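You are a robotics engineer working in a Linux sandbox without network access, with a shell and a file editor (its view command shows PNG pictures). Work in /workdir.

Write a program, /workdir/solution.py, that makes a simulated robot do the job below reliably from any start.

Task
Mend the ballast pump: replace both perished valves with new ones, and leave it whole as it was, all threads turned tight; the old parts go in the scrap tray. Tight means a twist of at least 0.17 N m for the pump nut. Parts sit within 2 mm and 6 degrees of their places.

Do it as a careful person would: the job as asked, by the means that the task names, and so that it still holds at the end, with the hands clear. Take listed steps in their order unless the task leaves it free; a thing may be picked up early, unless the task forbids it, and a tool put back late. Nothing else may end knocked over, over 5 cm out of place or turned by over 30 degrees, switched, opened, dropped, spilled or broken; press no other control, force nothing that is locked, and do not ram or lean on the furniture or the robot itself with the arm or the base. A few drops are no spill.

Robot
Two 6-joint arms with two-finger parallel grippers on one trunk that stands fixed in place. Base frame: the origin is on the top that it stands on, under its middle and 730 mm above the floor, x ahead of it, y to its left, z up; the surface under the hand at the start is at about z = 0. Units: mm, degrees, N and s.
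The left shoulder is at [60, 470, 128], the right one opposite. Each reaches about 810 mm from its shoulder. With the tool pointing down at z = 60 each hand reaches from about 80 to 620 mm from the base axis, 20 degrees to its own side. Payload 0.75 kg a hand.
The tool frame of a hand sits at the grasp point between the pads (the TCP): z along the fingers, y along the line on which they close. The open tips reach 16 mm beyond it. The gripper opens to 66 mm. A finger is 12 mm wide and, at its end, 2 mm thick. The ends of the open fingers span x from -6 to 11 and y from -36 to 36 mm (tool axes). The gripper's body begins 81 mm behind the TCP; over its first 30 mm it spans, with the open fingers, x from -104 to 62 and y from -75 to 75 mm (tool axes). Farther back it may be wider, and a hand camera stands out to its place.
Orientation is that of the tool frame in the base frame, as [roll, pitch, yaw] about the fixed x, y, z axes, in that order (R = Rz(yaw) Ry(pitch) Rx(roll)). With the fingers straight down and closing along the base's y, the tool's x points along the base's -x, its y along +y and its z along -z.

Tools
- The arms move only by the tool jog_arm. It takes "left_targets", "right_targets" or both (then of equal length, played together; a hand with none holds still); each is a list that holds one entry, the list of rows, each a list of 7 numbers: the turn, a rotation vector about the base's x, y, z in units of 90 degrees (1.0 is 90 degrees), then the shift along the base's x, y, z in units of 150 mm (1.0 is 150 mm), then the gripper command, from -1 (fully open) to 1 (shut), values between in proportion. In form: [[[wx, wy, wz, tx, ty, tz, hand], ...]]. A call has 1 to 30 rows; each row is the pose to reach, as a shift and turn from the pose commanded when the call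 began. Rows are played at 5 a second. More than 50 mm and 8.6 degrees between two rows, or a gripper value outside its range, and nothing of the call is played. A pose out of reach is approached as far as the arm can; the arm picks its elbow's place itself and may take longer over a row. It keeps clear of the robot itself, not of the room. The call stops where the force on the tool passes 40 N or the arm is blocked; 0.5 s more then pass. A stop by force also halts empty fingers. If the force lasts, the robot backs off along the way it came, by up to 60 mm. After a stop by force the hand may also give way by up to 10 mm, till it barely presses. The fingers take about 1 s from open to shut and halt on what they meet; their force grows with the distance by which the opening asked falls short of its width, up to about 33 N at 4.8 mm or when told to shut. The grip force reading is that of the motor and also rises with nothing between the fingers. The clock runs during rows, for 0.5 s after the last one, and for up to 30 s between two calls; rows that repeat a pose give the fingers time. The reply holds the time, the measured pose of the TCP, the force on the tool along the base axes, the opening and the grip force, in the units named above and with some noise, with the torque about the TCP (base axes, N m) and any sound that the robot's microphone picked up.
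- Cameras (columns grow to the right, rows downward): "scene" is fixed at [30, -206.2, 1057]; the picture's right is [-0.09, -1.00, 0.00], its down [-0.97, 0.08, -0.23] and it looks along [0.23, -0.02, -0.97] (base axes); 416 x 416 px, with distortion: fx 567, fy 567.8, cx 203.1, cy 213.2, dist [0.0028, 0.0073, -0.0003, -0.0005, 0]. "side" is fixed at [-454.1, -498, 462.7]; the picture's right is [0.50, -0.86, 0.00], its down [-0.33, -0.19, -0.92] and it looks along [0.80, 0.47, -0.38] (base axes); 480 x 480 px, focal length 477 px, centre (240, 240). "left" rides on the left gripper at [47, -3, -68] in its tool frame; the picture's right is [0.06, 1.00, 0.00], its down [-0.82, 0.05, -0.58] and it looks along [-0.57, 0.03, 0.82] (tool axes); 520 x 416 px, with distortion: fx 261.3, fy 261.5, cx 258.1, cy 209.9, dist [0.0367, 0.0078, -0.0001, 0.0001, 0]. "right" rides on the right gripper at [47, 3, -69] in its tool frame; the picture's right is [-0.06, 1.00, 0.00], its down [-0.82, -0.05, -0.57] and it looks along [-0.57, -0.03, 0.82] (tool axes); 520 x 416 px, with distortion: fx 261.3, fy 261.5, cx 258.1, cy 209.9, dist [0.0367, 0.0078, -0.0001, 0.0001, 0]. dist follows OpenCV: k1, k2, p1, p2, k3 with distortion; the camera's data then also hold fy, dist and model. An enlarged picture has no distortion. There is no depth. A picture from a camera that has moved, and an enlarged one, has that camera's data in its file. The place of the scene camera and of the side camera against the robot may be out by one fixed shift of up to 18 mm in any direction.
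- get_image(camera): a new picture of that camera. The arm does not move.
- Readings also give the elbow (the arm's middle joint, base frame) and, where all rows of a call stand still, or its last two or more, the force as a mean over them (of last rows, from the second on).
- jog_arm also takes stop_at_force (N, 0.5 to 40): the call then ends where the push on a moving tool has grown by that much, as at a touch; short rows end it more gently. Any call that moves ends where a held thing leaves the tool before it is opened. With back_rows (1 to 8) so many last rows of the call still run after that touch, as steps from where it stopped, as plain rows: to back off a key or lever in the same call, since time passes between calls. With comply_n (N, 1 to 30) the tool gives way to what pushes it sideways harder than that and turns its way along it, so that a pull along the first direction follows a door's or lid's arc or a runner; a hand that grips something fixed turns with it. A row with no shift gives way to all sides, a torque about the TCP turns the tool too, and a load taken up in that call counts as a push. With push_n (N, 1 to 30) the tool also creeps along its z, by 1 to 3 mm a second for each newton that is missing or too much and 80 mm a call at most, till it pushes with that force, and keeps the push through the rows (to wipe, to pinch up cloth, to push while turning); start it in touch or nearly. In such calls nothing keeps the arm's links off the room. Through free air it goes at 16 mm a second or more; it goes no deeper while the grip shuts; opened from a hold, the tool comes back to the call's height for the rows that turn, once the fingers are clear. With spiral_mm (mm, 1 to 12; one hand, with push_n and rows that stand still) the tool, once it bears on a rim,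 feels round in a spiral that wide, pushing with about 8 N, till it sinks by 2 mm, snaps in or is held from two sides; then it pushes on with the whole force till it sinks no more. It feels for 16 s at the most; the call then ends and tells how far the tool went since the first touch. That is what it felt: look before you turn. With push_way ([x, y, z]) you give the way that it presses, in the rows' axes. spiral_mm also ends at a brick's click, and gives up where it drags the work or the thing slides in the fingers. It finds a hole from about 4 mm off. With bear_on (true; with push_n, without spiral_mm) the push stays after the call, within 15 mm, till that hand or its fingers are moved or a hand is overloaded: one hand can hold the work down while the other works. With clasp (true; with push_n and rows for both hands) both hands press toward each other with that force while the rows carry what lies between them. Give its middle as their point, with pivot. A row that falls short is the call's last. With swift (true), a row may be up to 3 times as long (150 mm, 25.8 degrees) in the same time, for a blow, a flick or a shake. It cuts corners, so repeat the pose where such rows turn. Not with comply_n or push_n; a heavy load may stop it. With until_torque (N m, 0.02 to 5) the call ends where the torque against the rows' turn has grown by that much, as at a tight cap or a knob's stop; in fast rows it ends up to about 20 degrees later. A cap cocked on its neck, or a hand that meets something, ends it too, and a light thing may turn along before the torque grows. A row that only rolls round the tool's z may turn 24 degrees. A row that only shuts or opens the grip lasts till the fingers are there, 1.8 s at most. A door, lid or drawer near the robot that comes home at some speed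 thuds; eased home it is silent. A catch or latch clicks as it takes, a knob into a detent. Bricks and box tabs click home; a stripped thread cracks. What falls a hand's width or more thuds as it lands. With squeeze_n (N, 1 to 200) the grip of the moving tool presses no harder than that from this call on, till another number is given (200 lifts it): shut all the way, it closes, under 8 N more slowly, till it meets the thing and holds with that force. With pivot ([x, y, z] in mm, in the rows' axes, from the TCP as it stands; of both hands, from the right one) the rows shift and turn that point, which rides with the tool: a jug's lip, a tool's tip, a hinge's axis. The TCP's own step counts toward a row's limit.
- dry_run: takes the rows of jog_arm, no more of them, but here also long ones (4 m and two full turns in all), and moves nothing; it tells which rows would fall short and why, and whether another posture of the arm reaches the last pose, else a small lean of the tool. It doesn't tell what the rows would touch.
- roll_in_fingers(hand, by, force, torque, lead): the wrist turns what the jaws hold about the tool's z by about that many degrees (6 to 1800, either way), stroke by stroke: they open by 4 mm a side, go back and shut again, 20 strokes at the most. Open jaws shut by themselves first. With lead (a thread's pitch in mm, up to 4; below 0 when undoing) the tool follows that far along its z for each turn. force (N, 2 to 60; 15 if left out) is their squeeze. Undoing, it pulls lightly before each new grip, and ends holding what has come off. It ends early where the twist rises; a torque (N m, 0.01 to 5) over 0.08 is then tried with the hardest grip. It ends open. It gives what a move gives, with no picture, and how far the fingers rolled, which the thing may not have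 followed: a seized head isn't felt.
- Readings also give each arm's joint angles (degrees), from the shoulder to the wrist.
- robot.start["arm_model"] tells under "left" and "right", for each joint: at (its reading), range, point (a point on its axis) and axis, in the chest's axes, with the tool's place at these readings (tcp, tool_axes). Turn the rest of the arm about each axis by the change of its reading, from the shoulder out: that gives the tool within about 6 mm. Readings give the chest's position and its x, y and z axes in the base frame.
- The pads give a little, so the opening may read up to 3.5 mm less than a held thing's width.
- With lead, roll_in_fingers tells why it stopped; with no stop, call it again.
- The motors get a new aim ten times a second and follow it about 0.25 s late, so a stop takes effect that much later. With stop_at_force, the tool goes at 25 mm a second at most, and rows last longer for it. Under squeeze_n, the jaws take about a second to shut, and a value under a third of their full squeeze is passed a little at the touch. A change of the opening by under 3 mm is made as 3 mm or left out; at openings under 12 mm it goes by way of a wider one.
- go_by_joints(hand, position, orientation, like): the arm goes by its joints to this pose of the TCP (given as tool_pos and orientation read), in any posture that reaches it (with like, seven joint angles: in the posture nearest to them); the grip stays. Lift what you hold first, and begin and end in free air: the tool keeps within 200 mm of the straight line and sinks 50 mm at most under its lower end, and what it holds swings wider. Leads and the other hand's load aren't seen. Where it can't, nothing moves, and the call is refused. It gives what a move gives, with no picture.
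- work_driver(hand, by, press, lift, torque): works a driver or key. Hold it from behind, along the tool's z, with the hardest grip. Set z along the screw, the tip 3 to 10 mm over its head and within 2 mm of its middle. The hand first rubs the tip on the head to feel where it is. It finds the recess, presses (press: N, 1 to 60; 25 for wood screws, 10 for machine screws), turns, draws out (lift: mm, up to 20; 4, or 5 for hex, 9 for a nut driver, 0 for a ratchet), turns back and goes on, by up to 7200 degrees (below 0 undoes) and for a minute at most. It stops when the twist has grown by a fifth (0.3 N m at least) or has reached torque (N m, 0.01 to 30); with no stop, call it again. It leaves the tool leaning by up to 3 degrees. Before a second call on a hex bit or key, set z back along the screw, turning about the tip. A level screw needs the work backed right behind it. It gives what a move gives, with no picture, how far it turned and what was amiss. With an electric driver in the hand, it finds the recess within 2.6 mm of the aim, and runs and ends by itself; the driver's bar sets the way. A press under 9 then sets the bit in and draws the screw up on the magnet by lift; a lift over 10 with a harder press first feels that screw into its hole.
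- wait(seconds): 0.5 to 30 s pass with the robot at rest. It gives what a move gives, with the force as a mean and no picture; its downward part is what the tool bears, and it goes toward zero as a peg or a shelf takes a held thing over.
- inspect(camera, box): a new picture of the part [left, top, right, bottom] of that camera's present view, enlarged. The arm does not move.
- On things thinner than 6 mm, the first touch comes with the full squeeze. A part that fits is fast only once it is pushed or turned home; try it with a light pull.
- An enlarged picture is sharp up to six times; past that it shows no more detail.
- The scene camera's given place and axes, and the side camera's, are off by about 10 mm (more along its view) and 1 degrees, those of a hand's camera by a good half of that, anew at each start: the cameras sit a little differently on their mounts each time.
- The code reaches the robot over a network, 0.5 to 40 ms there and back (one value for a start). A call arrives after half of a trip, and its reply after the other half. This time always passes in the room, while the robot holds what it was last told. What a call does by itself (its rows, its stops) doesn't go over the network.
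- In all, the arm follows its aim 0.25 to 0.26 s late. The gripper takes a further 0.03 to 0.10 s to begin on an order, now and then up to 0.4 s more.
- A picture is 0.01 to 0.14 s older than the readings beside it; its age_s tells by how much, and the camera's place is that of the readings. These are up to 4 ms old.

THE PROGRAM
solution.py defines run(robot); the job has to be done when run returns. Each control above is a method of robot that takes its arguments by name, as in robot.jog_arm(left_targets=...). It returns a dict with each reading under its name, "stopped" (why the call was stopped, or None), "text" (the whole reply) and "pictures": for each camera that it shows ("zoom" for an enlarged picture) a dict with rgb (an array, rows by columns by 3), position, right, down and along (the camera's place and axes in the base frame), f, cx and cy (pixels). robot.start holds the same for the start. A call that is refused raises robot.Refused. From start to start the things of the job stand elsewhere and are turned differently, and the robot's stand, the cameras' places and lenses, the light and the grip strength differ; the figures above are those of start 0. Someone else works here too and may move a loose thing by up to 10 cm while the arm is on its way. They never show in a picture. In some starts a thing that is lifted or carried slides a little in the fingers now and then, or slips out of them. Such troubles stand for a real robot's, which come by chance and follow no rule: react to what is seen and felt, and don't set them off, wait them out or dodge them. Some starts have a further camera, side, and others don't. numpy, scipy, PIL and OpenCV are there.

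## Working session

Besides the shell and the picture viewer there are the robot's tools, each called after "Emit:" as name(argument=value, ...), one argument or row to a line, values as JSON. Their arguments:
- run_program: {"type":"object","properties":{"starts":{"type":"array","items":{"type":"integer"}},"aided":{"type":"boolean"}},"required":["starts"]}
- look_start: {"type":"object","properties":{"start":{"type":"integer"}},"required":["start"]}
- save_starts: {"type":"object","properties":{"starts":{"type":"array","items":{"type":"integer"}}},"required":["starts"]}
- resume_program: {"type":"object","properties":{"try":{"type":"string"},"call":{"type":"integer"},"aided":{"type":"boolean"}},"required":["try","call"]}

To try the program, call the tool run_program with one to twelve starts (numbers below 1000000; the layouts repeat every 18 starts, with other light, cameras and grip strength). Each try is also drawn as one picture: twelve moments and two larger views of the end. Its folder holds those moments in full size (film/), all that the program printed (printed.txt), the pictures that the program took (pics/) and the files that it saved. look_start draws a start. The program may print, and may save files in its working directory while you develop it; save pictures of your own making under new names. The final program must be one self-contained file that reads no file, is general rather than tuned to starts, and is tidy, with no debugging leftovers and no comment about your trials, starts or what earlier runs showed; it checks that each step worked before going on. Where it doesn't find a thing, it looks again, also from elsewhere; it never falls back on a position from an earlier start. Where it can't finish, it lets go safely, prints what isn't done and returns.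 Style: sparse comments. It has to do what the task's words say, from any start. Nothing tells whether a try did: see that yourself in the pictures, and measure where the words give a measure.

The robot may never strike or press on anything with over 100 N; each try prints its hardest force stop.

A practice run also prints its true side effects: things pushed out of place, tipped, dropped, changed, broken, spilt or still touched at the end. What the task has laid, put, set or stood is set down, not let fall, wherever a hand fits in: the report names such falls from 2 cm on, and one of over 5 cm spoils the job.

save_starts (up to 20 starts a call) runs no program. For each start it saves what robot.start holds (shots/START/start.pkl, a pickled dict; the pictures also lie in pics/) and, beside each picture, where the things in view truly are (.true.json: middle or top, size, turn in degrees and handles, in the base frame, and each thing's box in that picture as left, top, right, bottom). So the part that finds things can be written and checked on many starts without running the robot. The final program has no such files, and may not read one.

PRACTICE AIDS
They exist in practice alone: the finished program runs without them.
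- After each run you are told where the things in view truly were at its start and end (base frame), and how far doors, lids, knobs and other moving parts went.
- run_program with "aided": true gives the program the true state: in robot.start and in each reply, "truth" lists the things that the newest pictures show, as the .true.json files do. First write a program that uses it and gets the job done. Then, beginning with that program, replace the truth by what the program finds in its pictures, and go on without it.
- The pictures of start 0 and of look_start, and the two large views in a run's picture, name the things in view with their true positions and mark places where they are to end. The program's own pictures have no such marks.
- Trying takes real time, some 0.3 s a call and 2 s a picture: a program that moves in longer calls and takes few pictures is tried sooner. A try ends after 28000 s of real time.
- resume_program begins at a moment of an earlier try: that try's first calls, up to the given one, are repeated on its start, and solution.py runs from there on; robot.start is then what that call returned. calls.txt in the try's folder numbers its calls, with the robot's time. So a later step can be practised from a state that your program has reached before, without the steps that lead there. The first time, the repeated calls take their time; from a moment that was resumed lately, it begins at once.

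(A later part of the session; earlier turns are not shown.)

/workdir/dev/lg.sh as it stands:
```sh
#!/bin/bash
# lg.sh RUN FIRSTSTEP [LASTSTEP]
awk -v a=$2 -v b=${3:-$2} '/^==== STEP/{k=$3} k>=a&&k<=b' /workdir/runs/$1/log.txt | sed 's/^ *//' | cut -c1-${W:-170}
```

```bash
cd /workdir && grep -n -B28 -A3 -m1 "TROUBLE in close_on" runs/027_start2/log.txt | cut -d- -f2- | sed 's/^ *//' | cut -c1-220
```

```text
#718 1078.0s [-2.0 -40.2 108.5] t[-0.6 0.4] y36.3 j6 -159.7/-158.6 F [-2.1 -3.3 -3.7] T -0.02 w 35.8 0.4 {'until_torque': 0.3} 
#719 1079.1s [-0.2 -44.7 112.0] t[0.2 0.1] y36.6 j6 -159.8/-158.4 F [4.1 7.9 -0.1] T 0.04 w 35.5 0.0  
> close_on nut
#720 1080.2s [0.3 -45.2 111.9] t[0.1 0.2] y36.4 j6 -159.9/-158.4 F [1.9 3.9 0.8] T -0.01 w 23.0 32.9  
= close_on nut upright pump [0.0 -45.0 90.0] t[0.0 0.0] y0.0  cpu 0.0 
#721 1084.4s [2.3 -60.9 112.1] t[1.3 -3.8] y-87.9 j6 -34.5/161.4 F [-0.7 -0.1 0.9] T -0.04 w 0.0 25.8 {'until_torque': 0.13} stopped in row 12 (right hand): the held thing left the tool; the commanded pose is now the mea
= stroke nut upright pump [0.0 -45.0 90.0] t[0.0 0.0] y0.0  cpu 0.0 [([238.0, -308.0, 7.0], 98.0, 0), ([320.0, -145.0, 96.0], 52.0, 0)]
> wind
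#722 1085.5s [2.4 -60.8 112.1] t[1.3 -3.7] y-89.3 j6 -33.1/-32.7 F [0.1 0.3 1.2] T 0.02 w 0.0 26.2  
#723 1086.6s [2.4 -60.8 112.1] t[1.3 -3.7] y-91.3 j6 -31.1/-30.7 F [-0.9 -1.1 -0.2] T 0.01 w 0.0 25.6  
#724 1087.7s [2.5 -60.7 112.1] t[1.3 -3.7] y-93.1 j6 -29.3/-28.7 F [-1.4 -2.3 -1.1] T 0.03 w 0.0 25.7  
#725 1088.8s [2.4 -60.8 112.2] t[1.3 -3.7] y-95.2 j6 -27.3/-26.7 F [-1.6 -1.7 3.4] T 0.03 w 0.0 26.0  
#726 1089.9s [2.4 -60.9 112.1] t[1.3 -3.7] y-97.1 j6 -25.3/-24.7 F [-1.2 -2.3 3.1] T 0.05 w 0.0 25.7  
#727 1091.0s [2.3 -61.0 112.1] t[1.3 -3.7] y-99.0 j6 -23.4/-22.7 F [-1.3 -2.0 2.8] T 0.03 w 0.0 25.6  
#728 1092.1s [2.2 -61.1 112.1] t[1.2 -3.8] y-101.1 j6 -21.3/-20.7 F [-1.8 -2.9 -0.3] T 0.02 w 0.0 25.6  
#729 1093.2s [2.1 -61.1 112.2] t[1.2 -3.8] y-103.0 j6 -19.4/-18.7 F [-2.2 -2.7 -0.1] T 0.05 w 0.0 26.0  
#730 1094.3s [2.1 -61.2 112.2] t[1.2 -3.8] y-105.4 j6 -17.0/-16.7 F [-2.6 -3.6 0.6] T 0.04 w 0.0 25.8  
#731 1095.4s [2.0 -61.3 112.2] t[1.2 -3.8] y-107.3 j6 -15.1/-14.7 F [-1.9 -3.5 -0.5] T 0.04 w 0.0 25.8  
#732 1096.5s [2.0 -61.4 112.2] t[1.2 -3.8] y-109.1 j6 -13.4/-12.7 F [-1.1 -2.4 -1.6] T 0.02 w 0.0 25.6  
#733 1097.6s [1.9 -61.3 112.2] t[1.2 -3.9] y-111.1 j6 -11.3/-10.7 F [-2.0 -2.6 -0.3] T 0.06 w 0.0 25.6  
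#734 1098.7s [1.8 -61.3 112.2] t[1.2 -3.9] y-113.2 j6 -9.2/-8.7 F [-0.8 -1.7 3.3] T 0.07 w 0.0 25.3  
> stroke nut
#735 1099.8s [2.8 -62.5 111.4] t[2.4 -4.8] y-113.3 j6 -8.1/-7.8 F [3.7 5.4 1.0] T 0.01 w 35.0 0.1  
#736 1102.1s [16.5 -69.5 118.4] t[3.3 -5.3] y36.4 j6 -159.1/-158.6 F [8.3 -4.4 1.0] T -0.15 w 33.8 0.0 {'until_torque': 0.3} 
#737 1103.4s [16.2 -68.9 117.3] t[1.2 -3.9] y35.5 j6 -160.1/-158.5 F [-0.9 -28.9 10.7] T 0.24 w 31.5 0.0  
#738 1104.3s [17.3 -71.0 117.7] t[1.0 -3.6] y35.4 j6 -160.6/-158.0 F [-1.7 -5.7 3.2] T 0.03 w 34.5 0.0  stopped in row 3 (right hand): the force on the tool passed its limit at 56 N (the readings are from after the stop)
> close_on nut
#739 1105.4s [8.9 -54.6 116.1] t[1.5 -0.7] y35.1 j6 -159.0/-158.9 F [5.0 -6.9 10.6] T 0.04 w 0.0 25.4  
1376:      TROUBLE in close_on the fingers missed the nut
TROUBLE in stroke the fingers missed the nut
TROUBLE in screw_on the fingers missed the nut
> recover
```

```bash
cd /workdir && dev/lg.sh 027_start2 13 | grep -v "close_on\|^fit" | sed -n '/reach_nut/,/#722/p' | cut -c1-200
```

```text
> reach_nut nut
> hover
> see_pump
#652 943.7s [0.6 -44.6 145.0] t[0.3 0.1] y36.6 j6 -159.9/-160.2 F [-2.0 -2.8 -1.2] T 0.02 w 35.5 0.0  
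> descend
#653 944.8s [1.0 -43.6 138.0] t[0.1 0.2] y36.7 j6 -160.2/-160.3 F [0.5 1.4 3.3] T -0.01 w 35.5 0.2  
#654 945.9s [-0.1 -45.0 133.8] t[-0.1 -0.0] y36.5 j6 -159.9/-159.9 F [0.5 1.0 3.2] T -0.04 w 35.5 0.1  
> lower
#655 947.2s [0.7 -45.4 128.2] t[0.1 -0.1] y36.5 j6 -159.9/-160.2 F [0.5 1.0 3.4] T 0.02 w 35.5 0.2  
#656 948.5s [0.3 -45.5 122.5] t[0.0 -0.3] y36.6 j6 -160.0/-160.2 F [0.7 0.3 3.1] T -0.02 w 35.5 0.0  
#657 949.8s [-0.2 -46.1 117.2] t[-0.0 -0.3] y36.7 j6 -160.1/-160.2 F [-0.6 0.8 4.6] T -0.01 w 35.5 0.2  
#658 950.9s [-0.2 -45.7 114.1] t[0.0 -0.2] y36.7 j6 -160.0/-160.0 F [1.2 1.0 2.6] T 0.04 w 35.5 0.1  
#659 952.0s [0.1 -45.0 116.2] t[0.0 -0.1] y36.5 j6 -159.9/-159.9 F [0.4 -0.5 -5.1] T 0.04 w 35.5 0.1  
= reach_nut nut upright pump [0.0 -45.0 97.0] t[0.0 0.0] y0.0  cpu 0.1 
> stroke nut
#660 953.1s [0.4 -45.1 116.4] t[-0.0 -0.0] y36.5 j6 -159.9/-160.0 F [-0.5 -1.1 -0.2] T 0.03 w 23.0 33.0  
#661 955.2s [0.5 -45.3 116.2] t[-0.1 0.0] y-19.8 j6 -103.7/159.9 F [1.8 1.6 -0.1] T -0.06 w 23.0 32.4 {'until_torque': 0.13} stopped in row 6 (right hand): the torque gre
= stroke nut upright pump [0.0 -45.0 96.1] t[0.0 0.0] y0.0  cpu 0.0 [([238.0, -308.0, 7.0], 98.0, 0), ([320.0, -145.0, 102.0], 53.0, 0)]
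> wind
#662 956.3s [0.5 -45.3 116.2] t[-0.1 0.0] y-21.1 j6 -102.5/-101.8 F [3.4 4.4 3.6] T 0.04 w 23.0 32.9  
#663 957.4s [0.5 -45.3 116.2] t[-0.0 0.0] y-23.1 j6 -100.4/-99.8 F [2.0 3.5 5.4] T 0.04 w 23.0 32.9  
#664 958.5s [0.5 -45.3 116.2] t[0.0 0.0] y-25.1 j6 -98.4/-97.8 F [0.4 1.9 2.1] T 0.07 w 23.0 33.3  
#665 959.6s [0.5 -45.3 116.2] t[0.0 0.0] y-26.9 j6 -96.6/-95.8 F [1.1 1.8 1.7] T 0.04 w 23.0 33.3  
#666 960.7s [0.4 -45.3 116.1] t[0.3 -0.2] y-29.6 j6 -93.6/-93.8 F [-1.5 -2.7 0.7] T 0.03 w 23.0 33.4  
#667 961.8s [0.5 -45.3 116.2] t[0.2 -0.1] y-31.1 j6 -92.2/-91.8 F [-2.8 -2.1 0.3] T 0.07 w 23.0 32.7  
#668 962.9s [0.5 -45.3 116.2] t[0.2 -0.1] y-33.2 j6 -90.1/-89.8 F [0.9 1.6 1.6] T 0.05 w 23.0 32.8  
#669 964.0s [0.4 -45.4 116.2] t[0.3 -0.3] y-35.3 j6 -87.9/-87.8 F [-1.8 -3.2 -0.3] T 0.03 w 23.0 33.1  
#670 965.1s [0.5 -45.3 116.2] t[0.1 -0.1] y-36.8 j6 -86.5/-85.8 F [-1.7 -1.5 -1.1] T 0.07 w 23.0 32.7  
#671 966.2s [0.4 -45.4 116.1] t[0.3 -0.3] y-39.4 j6 -83.8/-83.8 F [-2.9 -1.5 -0.1] T -0.02 w 23.0 32.6  
#672 967.3s [0.5 -45.3 116.1] t[0.1 -0.2] y-40.9 j6 -82.4/-81.8 F [-2.1 -1.6 -0.5] T 0.04 w 23.0 33.1  
#673 968.4s [0.4 -45.3 116.1] t[0.3 -0.4] y-43.5 j6 -79.6/-79.8 F [1.1 0.4 0.4] T 0.06 w 23.0 32.5  
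#674 969.5s [0.4 -45.3 116.2] t[0.2 -0.3] y-45.0 j6 -78.2/-77.8 F [-1.7 -2.1 -0.7] T 0.04 w 23.0 33.1  
> stroke nut
#675 970.6s [3.2 -43.7 116.2] t[1.0 0.1] y-44.9 j6 -78.1/-78.3 F [4.3 5.5 0.6] T -0.03 w 35.0 0.1  
#676 972.3s [3.3 -42.0 116.6] t[0.5 1.1] y37.3 j6 -161.1/-160.1 F [-1.4 -1.1 -2.5] T -0.01 w 35.0 0.0 {'until_torque': 0.3} 
#677 973.4s [0.6 -42.1 116.4] t[-0.4 1.2] y37.7 j6 -161.7/-160.8 F [1.0 0.7 1.2] T 0.00 w 35.0 0.0  
#678 974.5s [1.4 -44.6 115.4] t[-0.0 0.5] y37.7 j6 -161.5/-159.8 F [1.9 2.2 1.4] T -0.01 w 35.0 0.1  
#679 975.6s [-0.7 -44.8 114.9] t[-0.1 0.0] y37.3 j6 -160.7/-159.0 F [1.0 1.0 0.8] T -0.03 w 35.0 0.0  
#680 976.7s [-0.3 -45.9 115.0] t[-0.1 -0.2] y37.0 j6 -160.4/-159.0 F [-1.3 -1.0 -0.3] T 0.00 w 35.0 0.0  
#681 977.8s [-0.5 -45.7 115.1] t[-0.0 -0.2] y37.1 j6 -160.4/-158.9 F [3.5 4.5 -0.6] T 0.04 w 23.5 33.1  
#682 984.5s [0.2 -45.3 115.2] t[-1.0 -1.1] y76.9 j6 159.5/161.4 F [5.5 5.5 -0.1] T 0.11 w 23.5 33.1 {'until_torque': 0.13} 
= stroke nut upright pump [0.0 -45.0 95.2] t[0.0 0.0] y0.0  cpu 0.0 [([238.0, -308.0, 7.0], 98.0, 0), ([320.0, -145.0, 101.0], 76.0, 0)]
> stroke nut
#683 985.6s [-1.2 -47.4 116.1] t[-1.5 -1.7] y76.6 j6 159.8/161.0 F [-2.2 -4.1 -2.3] T -0.05 w 35.5 0.2  
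#684 989.5s [-2.4 -48.5 115.6] t[-1.6 -2.1] y36.0 j6 -159.4/-158.6 F [-2.4 -3.1 -3.7] T -0.03 w 35.5 0.0 {'until_torque': 0.3} 
#685 990.7s [-0.4 -46.0 116.8] t[-0.0 -0.1] y35.5 j6 -159.0/-157.9 F [5.8 8.2 0.6] T -0.00 w 35.5 0.0  
#686 991.8s [0.3 -45.2 114.9] t[0.2 0.2] y36.2 j6 -159.6/-158.4 F [1.2 1.3 3.2] T -0.04 w 35.5 0.0  
#687 992.9s [0.2 -45.2 114.9] t[0.2 0.3] y36.2 j6 -159.6/-158.3 F [0.8 1.4 0.6] T -0.02 w 23.0 33.4  
#688 998.8s [0.6 -44.9 114.6] t[-0.8 -0.7] y76.9 j6 159.4/161.3 F [3.9 4.0 5.9] T 0.01 w 23.0 32.5 {'until_torque': 0.13} 
= stroke nut upright pump [0.0 -45.0 94.3] t[0.0 0.0] y0.0  cpu 0.0 [([238.0, -308.0, 7.0], 98.0, 0), ([320.0, -145.0, 101.0], 136.0, 0)]
> stroke nut
#689 999.9s [-1.0 -45.4 116.3] t[-1.4 -1.0] y76.8 j6 159.4/160.7 F [-3.2 -4.8 -2.6] T -0.01 w 35.0 0.0  
#690 1003.8s [-1.6 -44.6 112.7] t[-1.6 -1.2] y36.3 j6 -159.9/-158.7 F [-0.2 -0.5 -3.1] T 0.02 w 35.0 0.0 {'until_torque': 0.3} 
#691 1004.9s [-0.3 -44.5 112.1] t[-0.1 -0.0] y36.3 j6 -159.7/-158.4 F [5.6 7.9 0.9] T 0.00 w 35.0 0.0  
#692 1006.0s [0.4 -45.2 111.9] t[-0.1 -0.1] y36.2 j6 -159.7/-158.4 F [-0.5 -3.2 0.0] T -0.03 w 23.0 32.4  
#693 1013.1s [0.6 -44.5 111.6] t[-1.2 -0.9] y76.9 j6 159.4/161.2 F [3.7 5.2 5.0] T 0.08 w 23.0 32.9 {'until_torque': 0.13} 
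= stroke nut upright pump [0.0 -45.0 93.4] t[0.0 0.0] y0.0  cpu 0.0 [([238.0, -308.0, 7.0], 98.0, 0), ([320.0, -145.0, 100.0], 179.0, 0)]
> stroke nut
#694 1014.2s [-1.0 -45.4 113.8] t[-1.8 -1.3] y76.9 j6 159.3/160.6 F [-4.6 -5.4 -1.8] T 0.03 w 35.0 0.1  
#695 1018.1s [-1.6 -45.4 111.1] t[-2.0 -1.5] y35.8 j6 -159.6/-158.8 F [0.2 1.1 -2.2] T -0.00 w 35.0 0.1 {'until_torque': 0.3} 
#696 1019.2s [0.6 -44.6 112.5] t[-0.3 -0.2] y35.9 j6 -159.4/-157.9 F [5.3 6.9 1.3] T 0.01 w 35.0 0.1  
#697 1020.3s [-0.3 -44.5 112.5] t[-0.2 -0.2] y35.9 j6 -159.3/-157.8 F [5.8 7.4 -0.2] T -0.03 w 35.0 0.1  
#698 1021.4s [-0.2 -45.2 111.4] t[0.0 -0.1] y36.0 j6 -159.3/-157.8 F [4.3 4.0 2.5] T 0.04 w 23.2 32.5  
#699 1028.9s [0.4 -44.7 111.5] t[-0.3 -0.5] y77.1 j6 159.5/161.5 F [5.2 6.8 1.7] T 0.08 w 23.0 32.9 {'until_torque': 0.13} 
= stroke nut upright pump [0.0 -45.0 92.5] t[0.0 0.0] y0.0  cpu 0.0 [([238.0, -308.0, 7.0], 98.0, 0), ([320.0, -145.0, 99.0], -136.0, 0)]
> stroke nut
#700 1030.0s [0.3 -44.7 111.4] t[-0.4 -0.5] y76.9 j6 159.7/160.9 F [2.2 3.2 -0.3] T -0.01 w 35.0 0.0  
#701 1034.0s [-1.4 -45.3 106.9] t[-0.3 -0.5] y36.3 j6 -159.5/-158.5 F [0.2 1.3 -2.3] T -0.04 w 35.0 0.0 {'until_torque': 0.3} 
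#702 1035.1s [-0.3 -45.6 112.6] t[0.3 0.2] y36.4 j6 -159.7/-158.3 F [3.1 3.3 -2.1] T -0.02 w 35.0 0.0  
#703 1036.2s [-0.2 -45.4 112.9] t[0.4 0.3] y36.3 j6 -159.6/-158.2 F [3.8 5.3 5.3] T -0.03 w 23.2 32.7  
#704 1043.3s [0.3 -44.8 113.0] t[-0.2 -0.4] y76.9 j6 159.7/161.5 F [5.1 4.6 5.8] T 0.01 w 23.0 33.0 {'until_torque': 0.13} 
= stroke nut upright pump [0.0 -45.0 91.7] t[0.0 0.0] y0.0  cpu 0.0 [([238.0, -308.0, 7.0], 98.0, 0), ([320.0, -145.0, 98.0], -92.0, 0)]
> stroke nut
#705 1044.4s [-1.5 -45.4 113.0] t[-0.7 -0.4] y76.7 j6 159.8/161.2 F [-4.0 -3.3 -3.0] T 0.01 w 35.0 0.0  
#706 1048.3s [-2.1 -45.0 111.1] t[-0.6 -0.3] y36.3 j6 -159.7/-158.5 F [-0.4 -0.5 -2.2] T 0.02 w 35.0 0.1 {'until_torque': 0.3} 
#707 1049.4s [0.3 -45.8 111.7] t[0.2 0.0] y36.4 j6 -159.8/-158.5 F [5.9 8.4 0.7] T 0.01 w 35.0 0.0  
#708 1050.5s [-0.7 -45.0 112.8] t[0.1 0.0] y36.4 j6 -159.7/-158.3 F [-3.9 -6.5 -1.3] T -0.02 w 35.0 0.0  
#709 1051.6s [-0.3 -45.5 113.2] t[0.1 -0.1] y36.4 j6 -159.7/-158.4 F [-0.3 -3.0 0.2] T 0.02 w 23.2 32.7  
#710 1058.3s [0.5 -44.9 113.2] t[-0.9 -0.8] y76.9 j6 159.5/161.3 F [4.6 5.4 5.1] T 0.04 w 23.0 32.9 {'until_torque': 0.13} 
= stroke nut upright pump [0.0 -45.0 90.8] t[0.0 0.0] y0.0  cpu 0.0 [([238.0, -308.0, 7.0], 98.0, 0), ([320.0, -145.0, 97.0], -48.0, 0)]
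> stroke nut
#711 1059.4s [-1.1 -44.3 115.7] t[-1.5 -0.9] y76.8 j6 159.5/160.9 F [-4.6 -4.4 -2.0] T 0.03 w 35.0 0.1  
#712 1063.3s [-1.8 -42.1 113.5] t[-1.7 -0.8] y36.0 j6 -159.7/-158.7 F [0.4 1.5 -2.7] T -0.03 w 35.0 0.1 {'until_torque': 0.3} 
#713 1064.4s [0.1 -43.9 112.5] t[-0.2 -0.1] y36.2 j6 -159.6/-158.0 F [5.5 6.7 0.2] T 0.00 w 35.0 0.1  
#714 1065.5s [-0.4 -45.1 113.1] t[-0.0 -0.1] y36.0 j6 -159.3/-157.9 F [5.3 8.2 0.5] T 0.01 w 35.0 0.1  
#715 1066.6s [-0.1 -45.1 112.3] t[0.1 -0.1] y36.0 j6 -159.3/-157.9 F [2.8 4.5 4.0] T 0.03 w 23.2 33.6  
#716 1073.0s [1.5 -37.3 112.3] t[0.2 0.9] y78.8 j6 157.9/161.4 F [12.1 17.6 -0.2] T 0.41 w 20.5 33.0 {'until_torque': 0.13} 
= stroke nut upright pump [0.0 -45.0 90.0] t[0.0 0.0] y0.0  cpu 0.0 [([238.0, -308.0, 7.0], 98.0, 0), ([320.0, -145.0, 96.0], 56.0, 0)]
> stroke nut
#717 1074.0s [-0.4 -38.4 112.1] t[-0.6 0.8] y78.6 j6 157.8/159.3 F [-1.7 -2.6 -2.3] T 0.03 w 35.5 0.2  
#718 1078.0s [-2.0 -40.2 108.5] t[-0.6 0.4] y36.3 j6 -159.7/-158.6 F [-2.1 -3.3 -3.7] T -0.02 w 35.8 0.4 {'until_torque': 0.3} 
#719 1079.1s [-0.2 -44.7 112.0] t[0.2 0.1] y36.6 j6 -159.8/-158.4 F [4.1 7.9 -0.1] T 0.04 w 35.5 0.0  
#720 1080.2s [0.3 -45.2 111.9] t[0.1 0.2] y36.4 j6 -159.9/-158.4 F [1.9 3.9 0.8] T -0.01 w 23.0 32.9  
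#721 1084.4s [2.3 -60.9 112.1] t[1.3 -3.8] y-87.9 j6 -34.5/161.4 F [-0.7 -0.1 0.9] T -0.04 w 0.0 25.8 {'until_torque': 0.13} stopped in row 12 (right hand): the held thin
= stroke nut upright pump [0.0 -45.0 90.0] t[0.0 0.0] y0.0  cpu 0.0 [([238.0, -308.0, 7.0], 98.0, 0), ([320.0, -145.0, 96.0], 52.0, 0)]
> wind
#722 1085.5s [2.4 -60.8 112.1] t[1.3 -3.7] y-89.3 j6 -33.1/-32.7 F [0.1 0.3 1.2] T 0.02 w 0.0 26.2  
> reach_nut nut
> hover
#757 1150.6s [2.1 -45.2 155.9] t[-0.4 -2.7] y-109.5 j6 -13.3/-13.8 F [5.3 6.4 0.2] T 0.02 w 35.0 0.1  
#758 1152.1s [0.1 -45.7 156.4] t[-0.7 -2.8] y-119.8 j6 -3.0/-3.5 F [5.5 6.8 -0.1] T 0.03 w 35.0 0.1  
#759 1153.4s [-1.2 -45.0 137.9] t[-0.2 -0.4] y-120.4 j6 -2.9/-4.1 F [5.1 8.0 0.7] T 0.01 w 35.0 0.0  
> see_pump
#761 1156.0s [-1.1 -43.3 132.0] t[0.0 2.2] y36.7 j6 -160.9/-161.1 F [5.4 7.4 0.7] T -0.02 w 35.0 0.1  
> descend
#762 1157.1s [0.4 -41.4 127.7] t[0.7 3.1] y36.7 j6 -160.9/-161.1 F [3.3 3.6 1.8] T 0.05 w 35.0 0.0  
#763 1158.2s [-0.7 -47.6 134.3] t[0.3 0.5] y36.9 j6 -160.4/-160.3 F [-5.7 -6.4 -1.5] T -0.03 w 35.0 0.1  
#764 1159.3s [-0.2 -45.3 129.9] t[-0.1 -0.1] y36.8 j6 -160.2/-160.0 F [-5.0 -6.4 -2.1] T 0.05 w 35.0 0.0  
> lower
#765 1160.6s [-0.2 -45.1 125.4] t[-0.2 -0.1] y36.8 j6 -160.2/-159.9 F [0.0 -0.6 2.4] T -0.00 w 35.0 0.0  
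#766 1161.9s [0.0 -45.0 120.4] t[-0.1 -0.1] y36.8 j6 -160.2/-159.9 F [1.0 0.6 3.9] T 0.02 w 35.0 0.0  
#767 1163.2s [0.1 -44.5 114.8] t[-0.1 -0.1] y36.8 j6 -160.2/-159.9 F [0.5 1.0 3.5] T -0.02 w 35.0 0.0  
#768 1164.3s [-0.0 -44.6 114.3] t[-0.1 -0.1] y36.8 j6 -160.2/-159.9 F [3.1 3.3 -0.4] T 0.04 w 35.0 0.0  
#769 1165.5s [0.5 -45.0 112.1] t[0.1 -0.0] y36.5 j6 -159.8/-159.8 F [3.6 7.2 0.4] T -0.00 w 35.0 0.1  
= reach_nut nut upright pump [0.0 -45.0 90.0] t[0.0 0.0] y0.0  cpu 0.3 
> stroke nut
#770 1166.6s [0.7 -45.1 112.0] t[0.2 0.0] y36.5 j6 -159.8/-159.9 F [1.4 0.8 -0.8] T -0.02 w 23.0 33.1  
#771 1170.6s [5.9 -59.0 114.1] t[0.7 -4.1] y-94.4 j6 -28.4/159.9 F [2.1 2.6 6.5] T -0.02 w 0.0 26.0 {'until_torque': 0.13} stopped in row 12 (right hand): the held thing 
= stroke nut upright pump [0.0 -45.0 90.0] t[0.0 0.0] y0.0  cpu 0.0 [([238.0, -308.0, 7.0], 98.0, 0), ([320.0, -145.0, 96.0], 49.0, 0)]
> wind
#772 1171.7s [5.9 -59.1 114.1] t[0.7 -4.1] y-95.8 j6 -27.0/-26.6 F [-0.1 0.4 2.1] T 0.03 w 0.0 26.0  
#773 1172.8s [6.0 -59.2 114.1] t[0.7 -4.1] y-97.8 j6 -25.1/-24.6 F [-2.0 -2.5 0.0] T 0.01 w 0.0 25.8  
#774 1173.9s [6.0 -59.2 114.1] t[0.7 -4.1] y-99.7 j6 -23.2/-22.6 F [-1.7 -1.9 0.2] T 0.02 w 0.0 25.7  
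#775 1175.0s [6.2 -59.2 114.1] t[0.8 -4.1] y-102.1 j6 -20.8/-20.6 F [1.2 1.1 0.7] T 0.07 w 0.0 26.0  
#776 1176.1s [6.1 -59.2 114.1] t[0.8 -4.1] y-104.2 j6 -18.7/-18.6 F [1.5 -0.1 0.0] T 0.02 w 0.0 26.0  
#777 1177.2s [6.1 -59.1 114.1] t[0.9 -4.2] y-106.1 j6 -16.7/-16.6 F [1.1 0.7 0.6] T 0.03 w 0.0 25.9  
#778 1178.3s [6.1 -59.1 114.1] t[0.9 -4.2] y-108.1 j6 -14.7/-14.6 F [0.4 -0.6 1.8] T -0.01 w 0.0 25.9  
#779 1179.4s [6.1 -59.2 114.1] t[1.0 -4.3] y-110.0 j6 -12.7/-12.6 F [1.5 2.5 1.7] T 0.04 w 0.0 26.2  
#780 1180.5s [6.0 -59.2 114.0] t[1.0 -4.3] y-112.1 j6 -10.6/-10.6 F [0.7 0.0 0.4] T 0.05 w 0.0 26.0  
#781 1181.6s [6.2 -59.2 114.1] t[1.0 -4.3] y-114.0 j6 -8.7/-8.6 F [-1.8 -1.0 -0.2] T 0.05 w 0.0 25.9  
#782 1182.7s [6.5 -59.7 114.4] t[1.1 -4.4] y-116.1 j6 -6.5/-6.6 F [-1.5 -3.1 -1.9] T 0.02 w 0.0 25.7  
#783 1183.8s [6.5 -59.6 114.4] t[1.1 -4.4] y-118.0 j6 -4.6/-4.6 F [0.1 1.1 -0.2] T 0.02 w 0.0 25.9  
#784 1184.9s [6.4 -59.6 114.3] t[1.1 -4.4] y-119.9 j6 -2.7/-2.6 F [1.3 0.8 1.2] T 0.02 w 0.0 25.8  
> stroke nut
#785 1186.0s [16.4 -69.5 115.2] t[2.3 -5.9] y-120.9 j6 -2.3/-2.7 F [6.3 -3.8 -0.8] T -0.03 w 34.0 0.1  
#786 1188.5s [15.9 -72.2 120.3] t[0.9 -6.2] y36.5 j6 -160.6/-160.1 F [-5.5 -6.6 -1.6] T -0.05 w 35.0 0.0 {'until_torque': 0.3} 
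#787 1189.8s [0.5 -46.9 118.9] t[-1.4 -0.6] y36.7 j6 -160.8/-159.8 F [3.5 3.9 2.4] T 0.04 w 35.0 0.1  
#788 1190.9s [0.0 -45.2 110.1] t[-0.3 -0.1] y36.6 j6 -160.1/-158.8 F [4.7 6.2 1.7] T 0.01 w 35.0 0.1  
#789 1192.0s [-0.1 -45.1 110.4] t[-0.2 -0.1] y36.6 j6 -160.0/-158.6 F [2.9 2.0 -2.3] T 0.00 w 35.0 0.2  
#790 1193.2s [-0.5 -44.3 111.5] t[-0.2 -0.1] y36.6 j6 -159.9/-158.4 F [-0.3 -0.9 -3.3] T -0.01 w 35.0 0.0  
#791 1194.2s [0.6 -45.3 111.5] t[0.1 -0.3] y36.3 j6 -159.5/-158.5 F [1.3 1.4 -0.1] T 0.01 w 23.0 32.6  
#792 1195.4s [2.1 -44.4 111.3] t[0.3 0.1] y28.0 j6 -151.3/161.4 F [0.6 1.6 -0.3] T -0.25 w 23.2 33.1 {'until_torque': 0.13} stopped in row 4 (right hand): the torque grew
= stroke nut upright pump [0.0 -45.0 90.0] t[0.0 0.0] y0.0  cpu 0.0 [([238.0, -308.0, 7.0], 98.0, 0), ([320.0, -145.0, 96.0], 49.0, 0)]
> wind
#793 1196.5s [2.0 -44.4 111.3] t[0.3 0.1] y28.4 j6 -151.7/-149.3 F [1.1 -1.1 -0.5] T 0.19 w 23.0 32.7  
#794 1197.6s [1.8 -44.6 111.3] t[0.3 -0.1] y26.6 j6 -149.8/-147.3 F [0.4 -1.5 -0.1] T 0.23 w 23.0 32.8  
> let_go nut
#795 1198.7s [1.1 -45.5 106.1] t[1.7 -0.3] y27.4 j6 -149.6/-148.4 F [5.4 6.7 0.5] T -0.01 w 35.0 0.0  
#796 1200.8s [-2.4 -45.7 133.1] t[3.1 0.2] y28.7 j6 -149.9/-148.3 F [0.6 -0.1 -4.4] T -0.02 w 35.0 0.1  
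= let_go nut upright pump [0.0 -45.0 90.0] t[0.0 0.0] y0.0  cpu 0.0 [([238.0, -308.0, 7.0], 98.0, 0), ([320.0, -145.0, 96.0], 49.0, 0)]
= screw_on nut upright pump [0.0 -45.0 90.0] t[0.0 0.0] y0.0  cpu 0.4 
```

```bash
cd /workdir && diff src_v4/b_arm.py src/b_arm.py; diff <(sed -n '/def jog/,$p' runs/017_start2/solution.py | head -60) <(sed -n '/def jog/,$p' src/b_arm.py); grep -h "until_torque': 0.12" runs/017_*/log.txt | sed 's/^ *//' | awk '{print}' | grep -E "stopped|T 0\.[1-9]|T -0\.[1-9]" | cut -c1-190 | head -50
```

```text
33,36c33,36
<         """Turn the last joint alone, to this angle."""
<         change = np.r_[np.zeros(5), angle - self.q[5]]
<         n = int(np.ceil(abs(change[5]) / step))
<         return self.jog([self.aim + change * min(k + 1, n) / n for k in range(n + 1)], **options)
---
>         """Turn the last joint alone, to this angle; the others are told to stay where they are."""
>         still, change = self.q - self.sag, np.r_[np.zeros(5), angle - self.q[5]]
>         n = int(abs(change[5]) / step) + 1
>         return self.jog([still + change * min(k, n) / n for k in range(n + 2)], **options)
38c38
<     def grip(self, opening, **options):
---
>     def grip(self, opening):
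40,60c40
<         self.jog([self.aim] * 3, **options)
<         return self.width
< 
< 
< # ---------------------------------------------------------------- solids
< 
< class Solid:
<     """A box, or a cylinder along its own z, that is painted in one colour."""
< 
<     def __init__(self, paint, half, at, round_=False, traced=True):
<         self.paint, self.half, self.at, self.round, self.traced = paint, half, at, round_, traced
< 
<     def depth(self, eye, rays):
<         """How far along each ray the solid begins."""
<         eye, rays = carry(inverse(self.at), eye), rays @ self.at[:3, :3]
<         rays = np.where(abs(rays) < 1e-9, 1e-9, rays)
<         a, b = (-self.half - eye) / rays, (self.half - eye) / rays
<         near, far = np.minimum(a, b), np.maximum(a, b)
<         if self.round:
<             qa = (rays[:, :2] ** 2).sum(1)
<             qb = rays[:, :2] @ eye[:2]
---
>         self.jog([self.q - self.sag] * 3)
#621 952.0s [0.1 -45.8 112.7] t[0.5 0.4] y84.1 j6 159.7/160.1 F [0.7 2.3 -6.9] T 0.10 w 23.3 33.1 {'until_torque': 0.12} 
#626 965.5s [-0.5 -44.5 109.3] t[0.5 -0.1] y123.8 j6 120.3/160.3 F [-0.7 0.0 -0.2] T -0.14 w 23.1 32.6 {'until_torque': 0.12} stopped in row 23 (right hand): the torque grew by the amount as
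#718 1126.9s [0.5 44.6 110.5] t[-0.6 0.8] y131.8 j6 116.2/160.1 F [-0.6 -2.8 -0.3] T -0.19 w 23.1 33.7 {'until_torque': 0.12} stopped in row 23 (right hand): the torque grew by the amount as
#743 1127.7s [0.2 -45.5 109.5] t[0.3 -0.2] y125.1 j6 104.8/159.7 F [-0.2 -1.4 0.4] T -0.19 w 23.0 33.3 {'until_torque': 0.12} stopped in row 22 (right hand): the torque grew by the amount as
#844 1314.3s [0.7 45.1 110.7] t[-1.6 0.2] y-122.0 j6 -2.8/160.7 F [-1.9 -3.2 0.3] T -0.13 w 23.2 33.4 {'until_torque': 0.12} stopped in row 13 (right hand): the torque grew by the amount ask
#673 1016.9s [0.3 -45.4 113.3] t[0.4 0.2] y73.2 j6 160.0/160.6 F [5.0 4.3 -3.5] T 0.10 w 23.0 33.2 {'until_torque': 0.12} 
#683 1043.7s [-0.0 -45.1 111.4] t[0.6 0.0] y128.5 j6 104.9/160.3 F [-0.3 -0.7 -0.3] T -0.13 w 23.0 33.1 {'until_torque': 0.12} stopped in row 22 (right hand): the torque grew by the amount a
#769 1206.1s [1.0 44.2 112.2] t[0.0 1.3] y121.0 j6 118.5/160.3 F [1.8 2.0 1.2] T -0.17 w 23.4 33.1 {'until_torque': 0.12} stopped in row 23 (right hand): the torque grew by the amount asked;
#700 1087.1s [-0.2 -45.2 109.7] t[0.4 -1.6] y104.1 j6 131.0/160.8 F [0.0 1.0 -0.3] T -0.18 w 23.1 32.7 {'until_torque': 0.12} stopped in row 24 (right hand): the torque grew by the amount as
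#791 1255.3s [-0.0 45.1 110.3] t[-0.9 1.4] y117.6 j6 122.0/160.4 F [-1.5 -2.7 0.3] T -0.17 w 23.1 33.1 {'until_torque': 0.12} stopped in row 23 (right hand): the torque grew by the amount as
#654 998.5s [0.6 -45.5 110.8] t[0.3 0.1] y113.0 j6 115.3/159.6 F [-0.3 -0.1 -0.3] T -0.16 w 23.2 33.2 {'until_torque': 0.12} stopped in row 23 (right hand): the torque grew by the amount ask
#733 1148.6s [0.9 43.8 110.6] t[-0.8 1.1] y117.8 j6 117.3/160.1 F [1.6 1.8 1.7] T -0.22 w 23.2 33.1 {'until_torque': 0.12} stopped in row 23 (right hand): the torque grew by the amount asked
#734 1083.3s [0.0 -43.9 109.8] t[-1.3 0.4] y105.1 j6 130.6/158.9 F [0.0 -0.3 0.7] T -0.19 w 23.0 33.2 {'until_torque': 0.12} stopped in row 24 (right hand): the torque grew by the amount ask
#824 1244.9s [1.2 44.3 109.1] t[-1.4 0.9] y126.9 j6 115.4/160.8 F [2.6 3.6 2.2] T -0.19 w 23.0 32.8 {'until_torque': 0.12} stopped in row 23 (right hand): the torque grew by the amount asked
#851 1205.6s [0.2 -45.1 110.1] t[0.4 0.1] y119.3 j6 119.8/160.3 F [-0.4 0.1 1.9] T -0.16 w 23.1 33.4 {'until_torque': 0.12} stopped in row 23 (right hand): the torque grew by the amount aske
#942 1374.9s [1.0 44.2 107.0] t[-0.9 0.2] y115.7 j6 127.7/160.2 F [-0.9 -2.8 -3.0] T -0.14 w 23.1 33.3 {'until_torque': 0.12} stopped in row 24 (right hand): the torque grew by the amount as
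#729 1041.5s [0.1 -45.2 113.6] t[-0.3 -0.3] y84.1 j6 159.1/159.5 F [-1.7 -1.0 0.9] T 0.11 w 23.0 32.9 {'until_torque': 0.12} 
#767 1131.5s [-0.1 -45.3 108.5] t[0.1 -0.1] y133.2 j6 110.4/159.7 F [-1.0 0.2 1.5] T -0.22 w 23.1 32.7 {'until_torque': 0.12} stopped in row 22 (right hand): the torque grew by the amount as
#864 1300.9s [0.6 44.2 111.2] t[-1.1 1.1] y131.1 j6 116.3/160.4 F [-1.3 -0.7 -0.3] T -0.17 w 22.9 33.3 {'until_torque': 0.12} stopped in row 23 (right hand): the torque grew by the amount as
#754 1102.2s [0.3 -44.8 108.2] t[0.2 -0.5] y117.1 j6 118.2/159.8 F [-2.0 -0.3 -1.8] T -0.12 w 23.3 33.0 {'until_torque': 0.12} stopped in row 23 (right hand): the torque grew by the amount a
#839 1259.9s [0.4 44.9 108.3] t[-0.1 0.4] y81.9 j6 159.2/160.5 F [0.4 -1.3 2.9] T 0.16 w 22.9 33.2 {'until_torque': 0.12} 
#844 1268.3s [0.5 44.9 108.4] t[0.0 -0.4] y33.6 j6 -152.2/160.2 F [-1.1 -0.4 1.4] T -0.15 w 22.9 33.1 {'until_torque': 0.12} stopped in row 3 (right hand): the torque grew by the amount aske
#694 1054.5s [-0.3 -44.9 109.2] t[0.7 0.3] y128.6 j6 106.2/160.6 F [-0.2 -1.6 0.8] T -0.15 w 23.0 33.3 {'until_torque': 0.12} stopped in row 22 (right hand): the torque grew by the amount as
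#795 1235.2s [0.8 45.4 108.4] t[-1.5 0.6] y-93.3 j6 -26.6/160.1 F [0.6 0.2 3.2] T -0.13 w 23.4 33.0 {'until_torque': 0.12} stopped in row 12 (right hand): the torque grew by the amount asked
#754 1102.4s [-0.2 -44.4 108.2] t[0.1 -0.3] y116.3 j6 130.9/159.8 F [-2.0 -0.8 2.3] T -0.14 w 23.2 32.7 {'until_torque': 0.12} stopped in row 24 (right hand): the torque grew by the amount a
#839 1260.4s [0.9 44.7 108.0] t[-1.5 -0.2] y128.9 j6 122.2/160.1 F [-2.0 -2.5 -4.8] T -0.16 w 23.2 33.1 {'until_torque': 0.12} stopped in row 23 (right hand): the torque grew by the amount a
```

```bash
cd /workdir && dev/lg.sh 027_start13 12 | sed -n '/#585/,$p' | head -50 | cut -c1-200; echo ------; dev/lg.sh 027_start11 13 | sed -n '/#903/,$p' | head -30 | cut -c1-200
```

```text
#585 876.0s [-198.2 -85.9 17.2] t[-0.5 -0.2] y-120.9 j6 21.0/20.4 F [-0.6 -1.7 0.0] T -0.04 w 18.9 32.6  
= close_on clamp bar upright bench [119.4 -184.8 -1.0] t[0.0 0.0] y-30.2  cpu 0.0 
#586 877.5s [-196.9 -86.3 27.0] t[-0.4 -0.1] y-120.8 j6 20.7/20.2 F [-0.3 -0.5 -6.1] T -0.04 w 18.9 32.7  
= take clamp bar upright hand [2.4 0.0 16.5] t[0.0 0.0] y-90.0  cpu 1.9 
#587 879.4s [-196.8 -84.8 53.5] t[-0.2 -0.0] y-120.6 j6 20.6/20.2 F [-1.2 -1.9 -0.8] T -0.02 w 0.0 22.9  stopped in row 4 (right hand): the held thing left the tool; the 
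TROUBLE in mount the arm was stopped: stopped in row 4 (right hand): the held thing left the tool; the commanded pose is now the measured one
TROUBLE in put_back the arm was stopped: stopped in row 4 (right hand): the held thing left the tool; the commanded pose is now the measured one
> recover
#588 880.5s [-196.8 -83.8 53.5] t[-0.2 0.2] y-120.6 j6 20.5/19.9 F [-0.8 -4.0 0.7] T -0.00 w 35.0 0.0  
#589 883.1s [-194.8 -79.7 153.0] t[-0.4 0.5] y-120.3 j6 19.8/20.0 F [-0.5 0.7 -3.7] T -0.03 w 35.0 0.0  
> examine clamp bar
> look_round clamp bar
#590 884.2s [-194.6 -80.0 156.2] t[-0.6 0.7] y-120.2 j6 19.5/20.0 F [-0.8 -0.1 -5.3] T 0.00 w 66.0 0.1  
#591 887.5s [-242.4 -74.2 154.5] t[0.2 -1.0] y164.0 j6 105.4/104.9 F [-0.2 -5.4 -2.1] T -0.03 w 66.0 0.0  
#593 891.1s [-219.5 -124.5 160.4] t[-0.2 1.2] y-120.8 j6 23.7/23.3 F [-0.4 5.6 0.9] T -0.02 w 66.0 0.0  
#595 894.9s [-167.5 -118.9 152.9] t[-1.0 -0.8] y-45.4 j6 -62.7/-62.6 F [-1.3 -4.4 -2.2] T 0.01 w 66.0 0.0  
#597 896.0s [-167.9 -119.6 159.5] t[-0.8 -0.1] y-45.5 j6 -62.7/-62.6 F [0.5 2.0 -1.8] T -0.04 w 66.0 0.0  
#598 899.4s [-158.5 -64.9 151.5] t[-0.3 -1.5] y29.5 j6 -135.0/-135.1 F [-2.0 -6.4 -1.2] T -0.00 w 66.0 0.1  
TROUBLE in look_round a pose is out of reach
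TROUBLE in examine a pose is out of reach
TROUBLE in recover a pose is out of reach
> recover
#600 901.1s [-158.5 -64.4 151.7] t[-0.3 -1.4] y29.6 j6 -135.1/-135.0 F [0.6 -0.8 -1.0] T 0.04 w 35.0 0.0  
#601 902.1s [-157.8 -63.5 157.0] t[-0.3 -1.1] y29.7 j6 -135.4/-135.0 F [0.2 0.1 -5.0] T -0.02 w 35.0 0.1  
> examine clamp bar
> look_round clamp bar
#602 908.0s [-222.7 -72.9 158.6] t[0.0 1.7] y-147.9 j6 53.2/53.1 F [1.4 7.3 2.6] T 0.02 w 66.0 0.1  
#603 910.4s [-240.4 -75.4 158.7] t[0.3 0.7] y164.1 j6 104.9/104.8 F [0.3 2.4 -2.1] T 0.01 w 66.0 0.0  
#605 913.7s [-220.2 -125.1 158.5] t[-0.1 1.4] y-120.9 j6 24.0/23.7 F [0.8 6.1 1.0] T -0.01 w 66.0 0.1  
#607 918.3s [-166.4 -120.8 152.1] t[-1.1 -1.1] y-45.3 j6 -63.2/-62.5 F [-0.6 -3.5 -2.1] T 0.00 w 66.0 0.1  
#609 919.4s [-166.6 -121.5 159.3] t[-0.8 -0.3] y-45.3 j6 -63.2/-62.5 F [0.8 0.5 -3.1] T 0.02 w 66.0 0.0  
#610 922.8s [-160.1 -63.0 152.8] t[-0.3 -1.4] y29.4 j6 -134.5/-134.5 F [-0.9 -6.0 -1.4] T -0.02 w 66.0 0.1  
TROUBLE in look_round a pose is out of reach
TROUBLE in examine a pose is out of reach
TROUBLE in recover a pose is out of reach
> recover
#612 924.5s [-160.2 -62.7 153.0] t[-0.3 -1.4] y29.4 j6 -134.6/-134.4 F [1.6 2.3 -0.7] T 0.04 w 35.0 0.0  
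#613 925.4s [-160.4 -62.9 157.3] t[-0.3 -1.1] y29.4 j6 -134.6/-134.4 F [-0.7 -0.3 -4.6] T 0.00 w 35.0 0.1  
> examine clamp bar
> look_round clamp bar
#614 931.4s [-223.5 -71.6 158.1] t[-0.1 1.5] y-147.6 j6 53.0/53.1 F [1.0 6.8 -0.1] T -0.03 w 66.0 0.0  
#615 933.8s [-241.0 -76.0 158.6] t[0.5 0.5] y164.5 j6 104.9/104.6 F [0.8 0.7 -2.0] T -0.01 w 66.0 0.1  
#617 937.1s [-221.1 -124.5 156.5] t[-0.2 1.0] y-120.8 j6 24.0/23.5 F [0.0 7.0 0.2] T -0.03 w 66.0 0.0  
#619 940.5s [-165.9 -119.2 152.8] t[-1.1 -1.0] y-45.5 j6 -62.9/-62.7 F [-2.4 -5.0 -1.8] T -0.01 w 66.0 0.0  
#621 941.6s [-164.0 -119.7 159.2] t[-1.0 -0.5] y-45.4 j6 -63.5/-62.7 F [-0.1 1.4 -3.8] T -0.06 w 66.0 0.0  
#622 945.2s [-159.2 -63.3 152.5] t[-0.3 -1.2] y29.1 j6 -134.5/-134.5 F [-1.2 -6.3 -2.2] T -0.03 w 66.0 0.0  
TROUBLE in look_round a pose is out of reach
TROUBLE in examine a pose is out of reach
TROUBLE in recover a pose is out of reach
> recover
------
#903 1406.1s [10.3 -59.4 108.6] t[1.3 -1.6] y-81.1 j6 -37.6/-37.9 F [3.0 5.7 0.4] T 0.04 w 34.9 0.1  
#904 1408.2s [25.9 -54.8 112.1] t[3.0 1.7] y37.4 j6 -158.0/-159.7 F [22.7 19.5 -8.4] T -0.78 w 35.2 1.0 {'until_torque': 0.3} 
#905 1409.4s [23.3 -52.9 113.8] t[2.2 1.1] y35.4 j6 -155.9/-155.1 F [17.0 -7.9 -1.9] T -0.17 w 33.0 0.1  
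#906 1410.5s [22.8 -53.0 114.0] t[1.7 0.2] y34.2 j6 -154.6/-154.7 F [32.1 -8.6 -3.0] T -0.33 w 32.6 0.1  
#907 1411.4s [23.8 -53.3 114.2] t[1.9 -0.1] y34.3 j6 -154.6/-155.7 F [1.8 1.3 0.4] T 0.02 w 34.9 0.0  stopped in row 3 (right hand): the force on the tool passed its limi
> close_on nut
> recover
> recover
> recover
Traceback (most recent call last):
File "solution.py", line 1737, in run
job.persist(step,args)
~~~~~~~~~~~^^^^^^^^^^^
File "solution.py", line 974, in persist
raise Trouble("it went wrong too often")
<run_path>.Trouble: it went wrong too often

END step 13 Trouble: it went wrong too often
```

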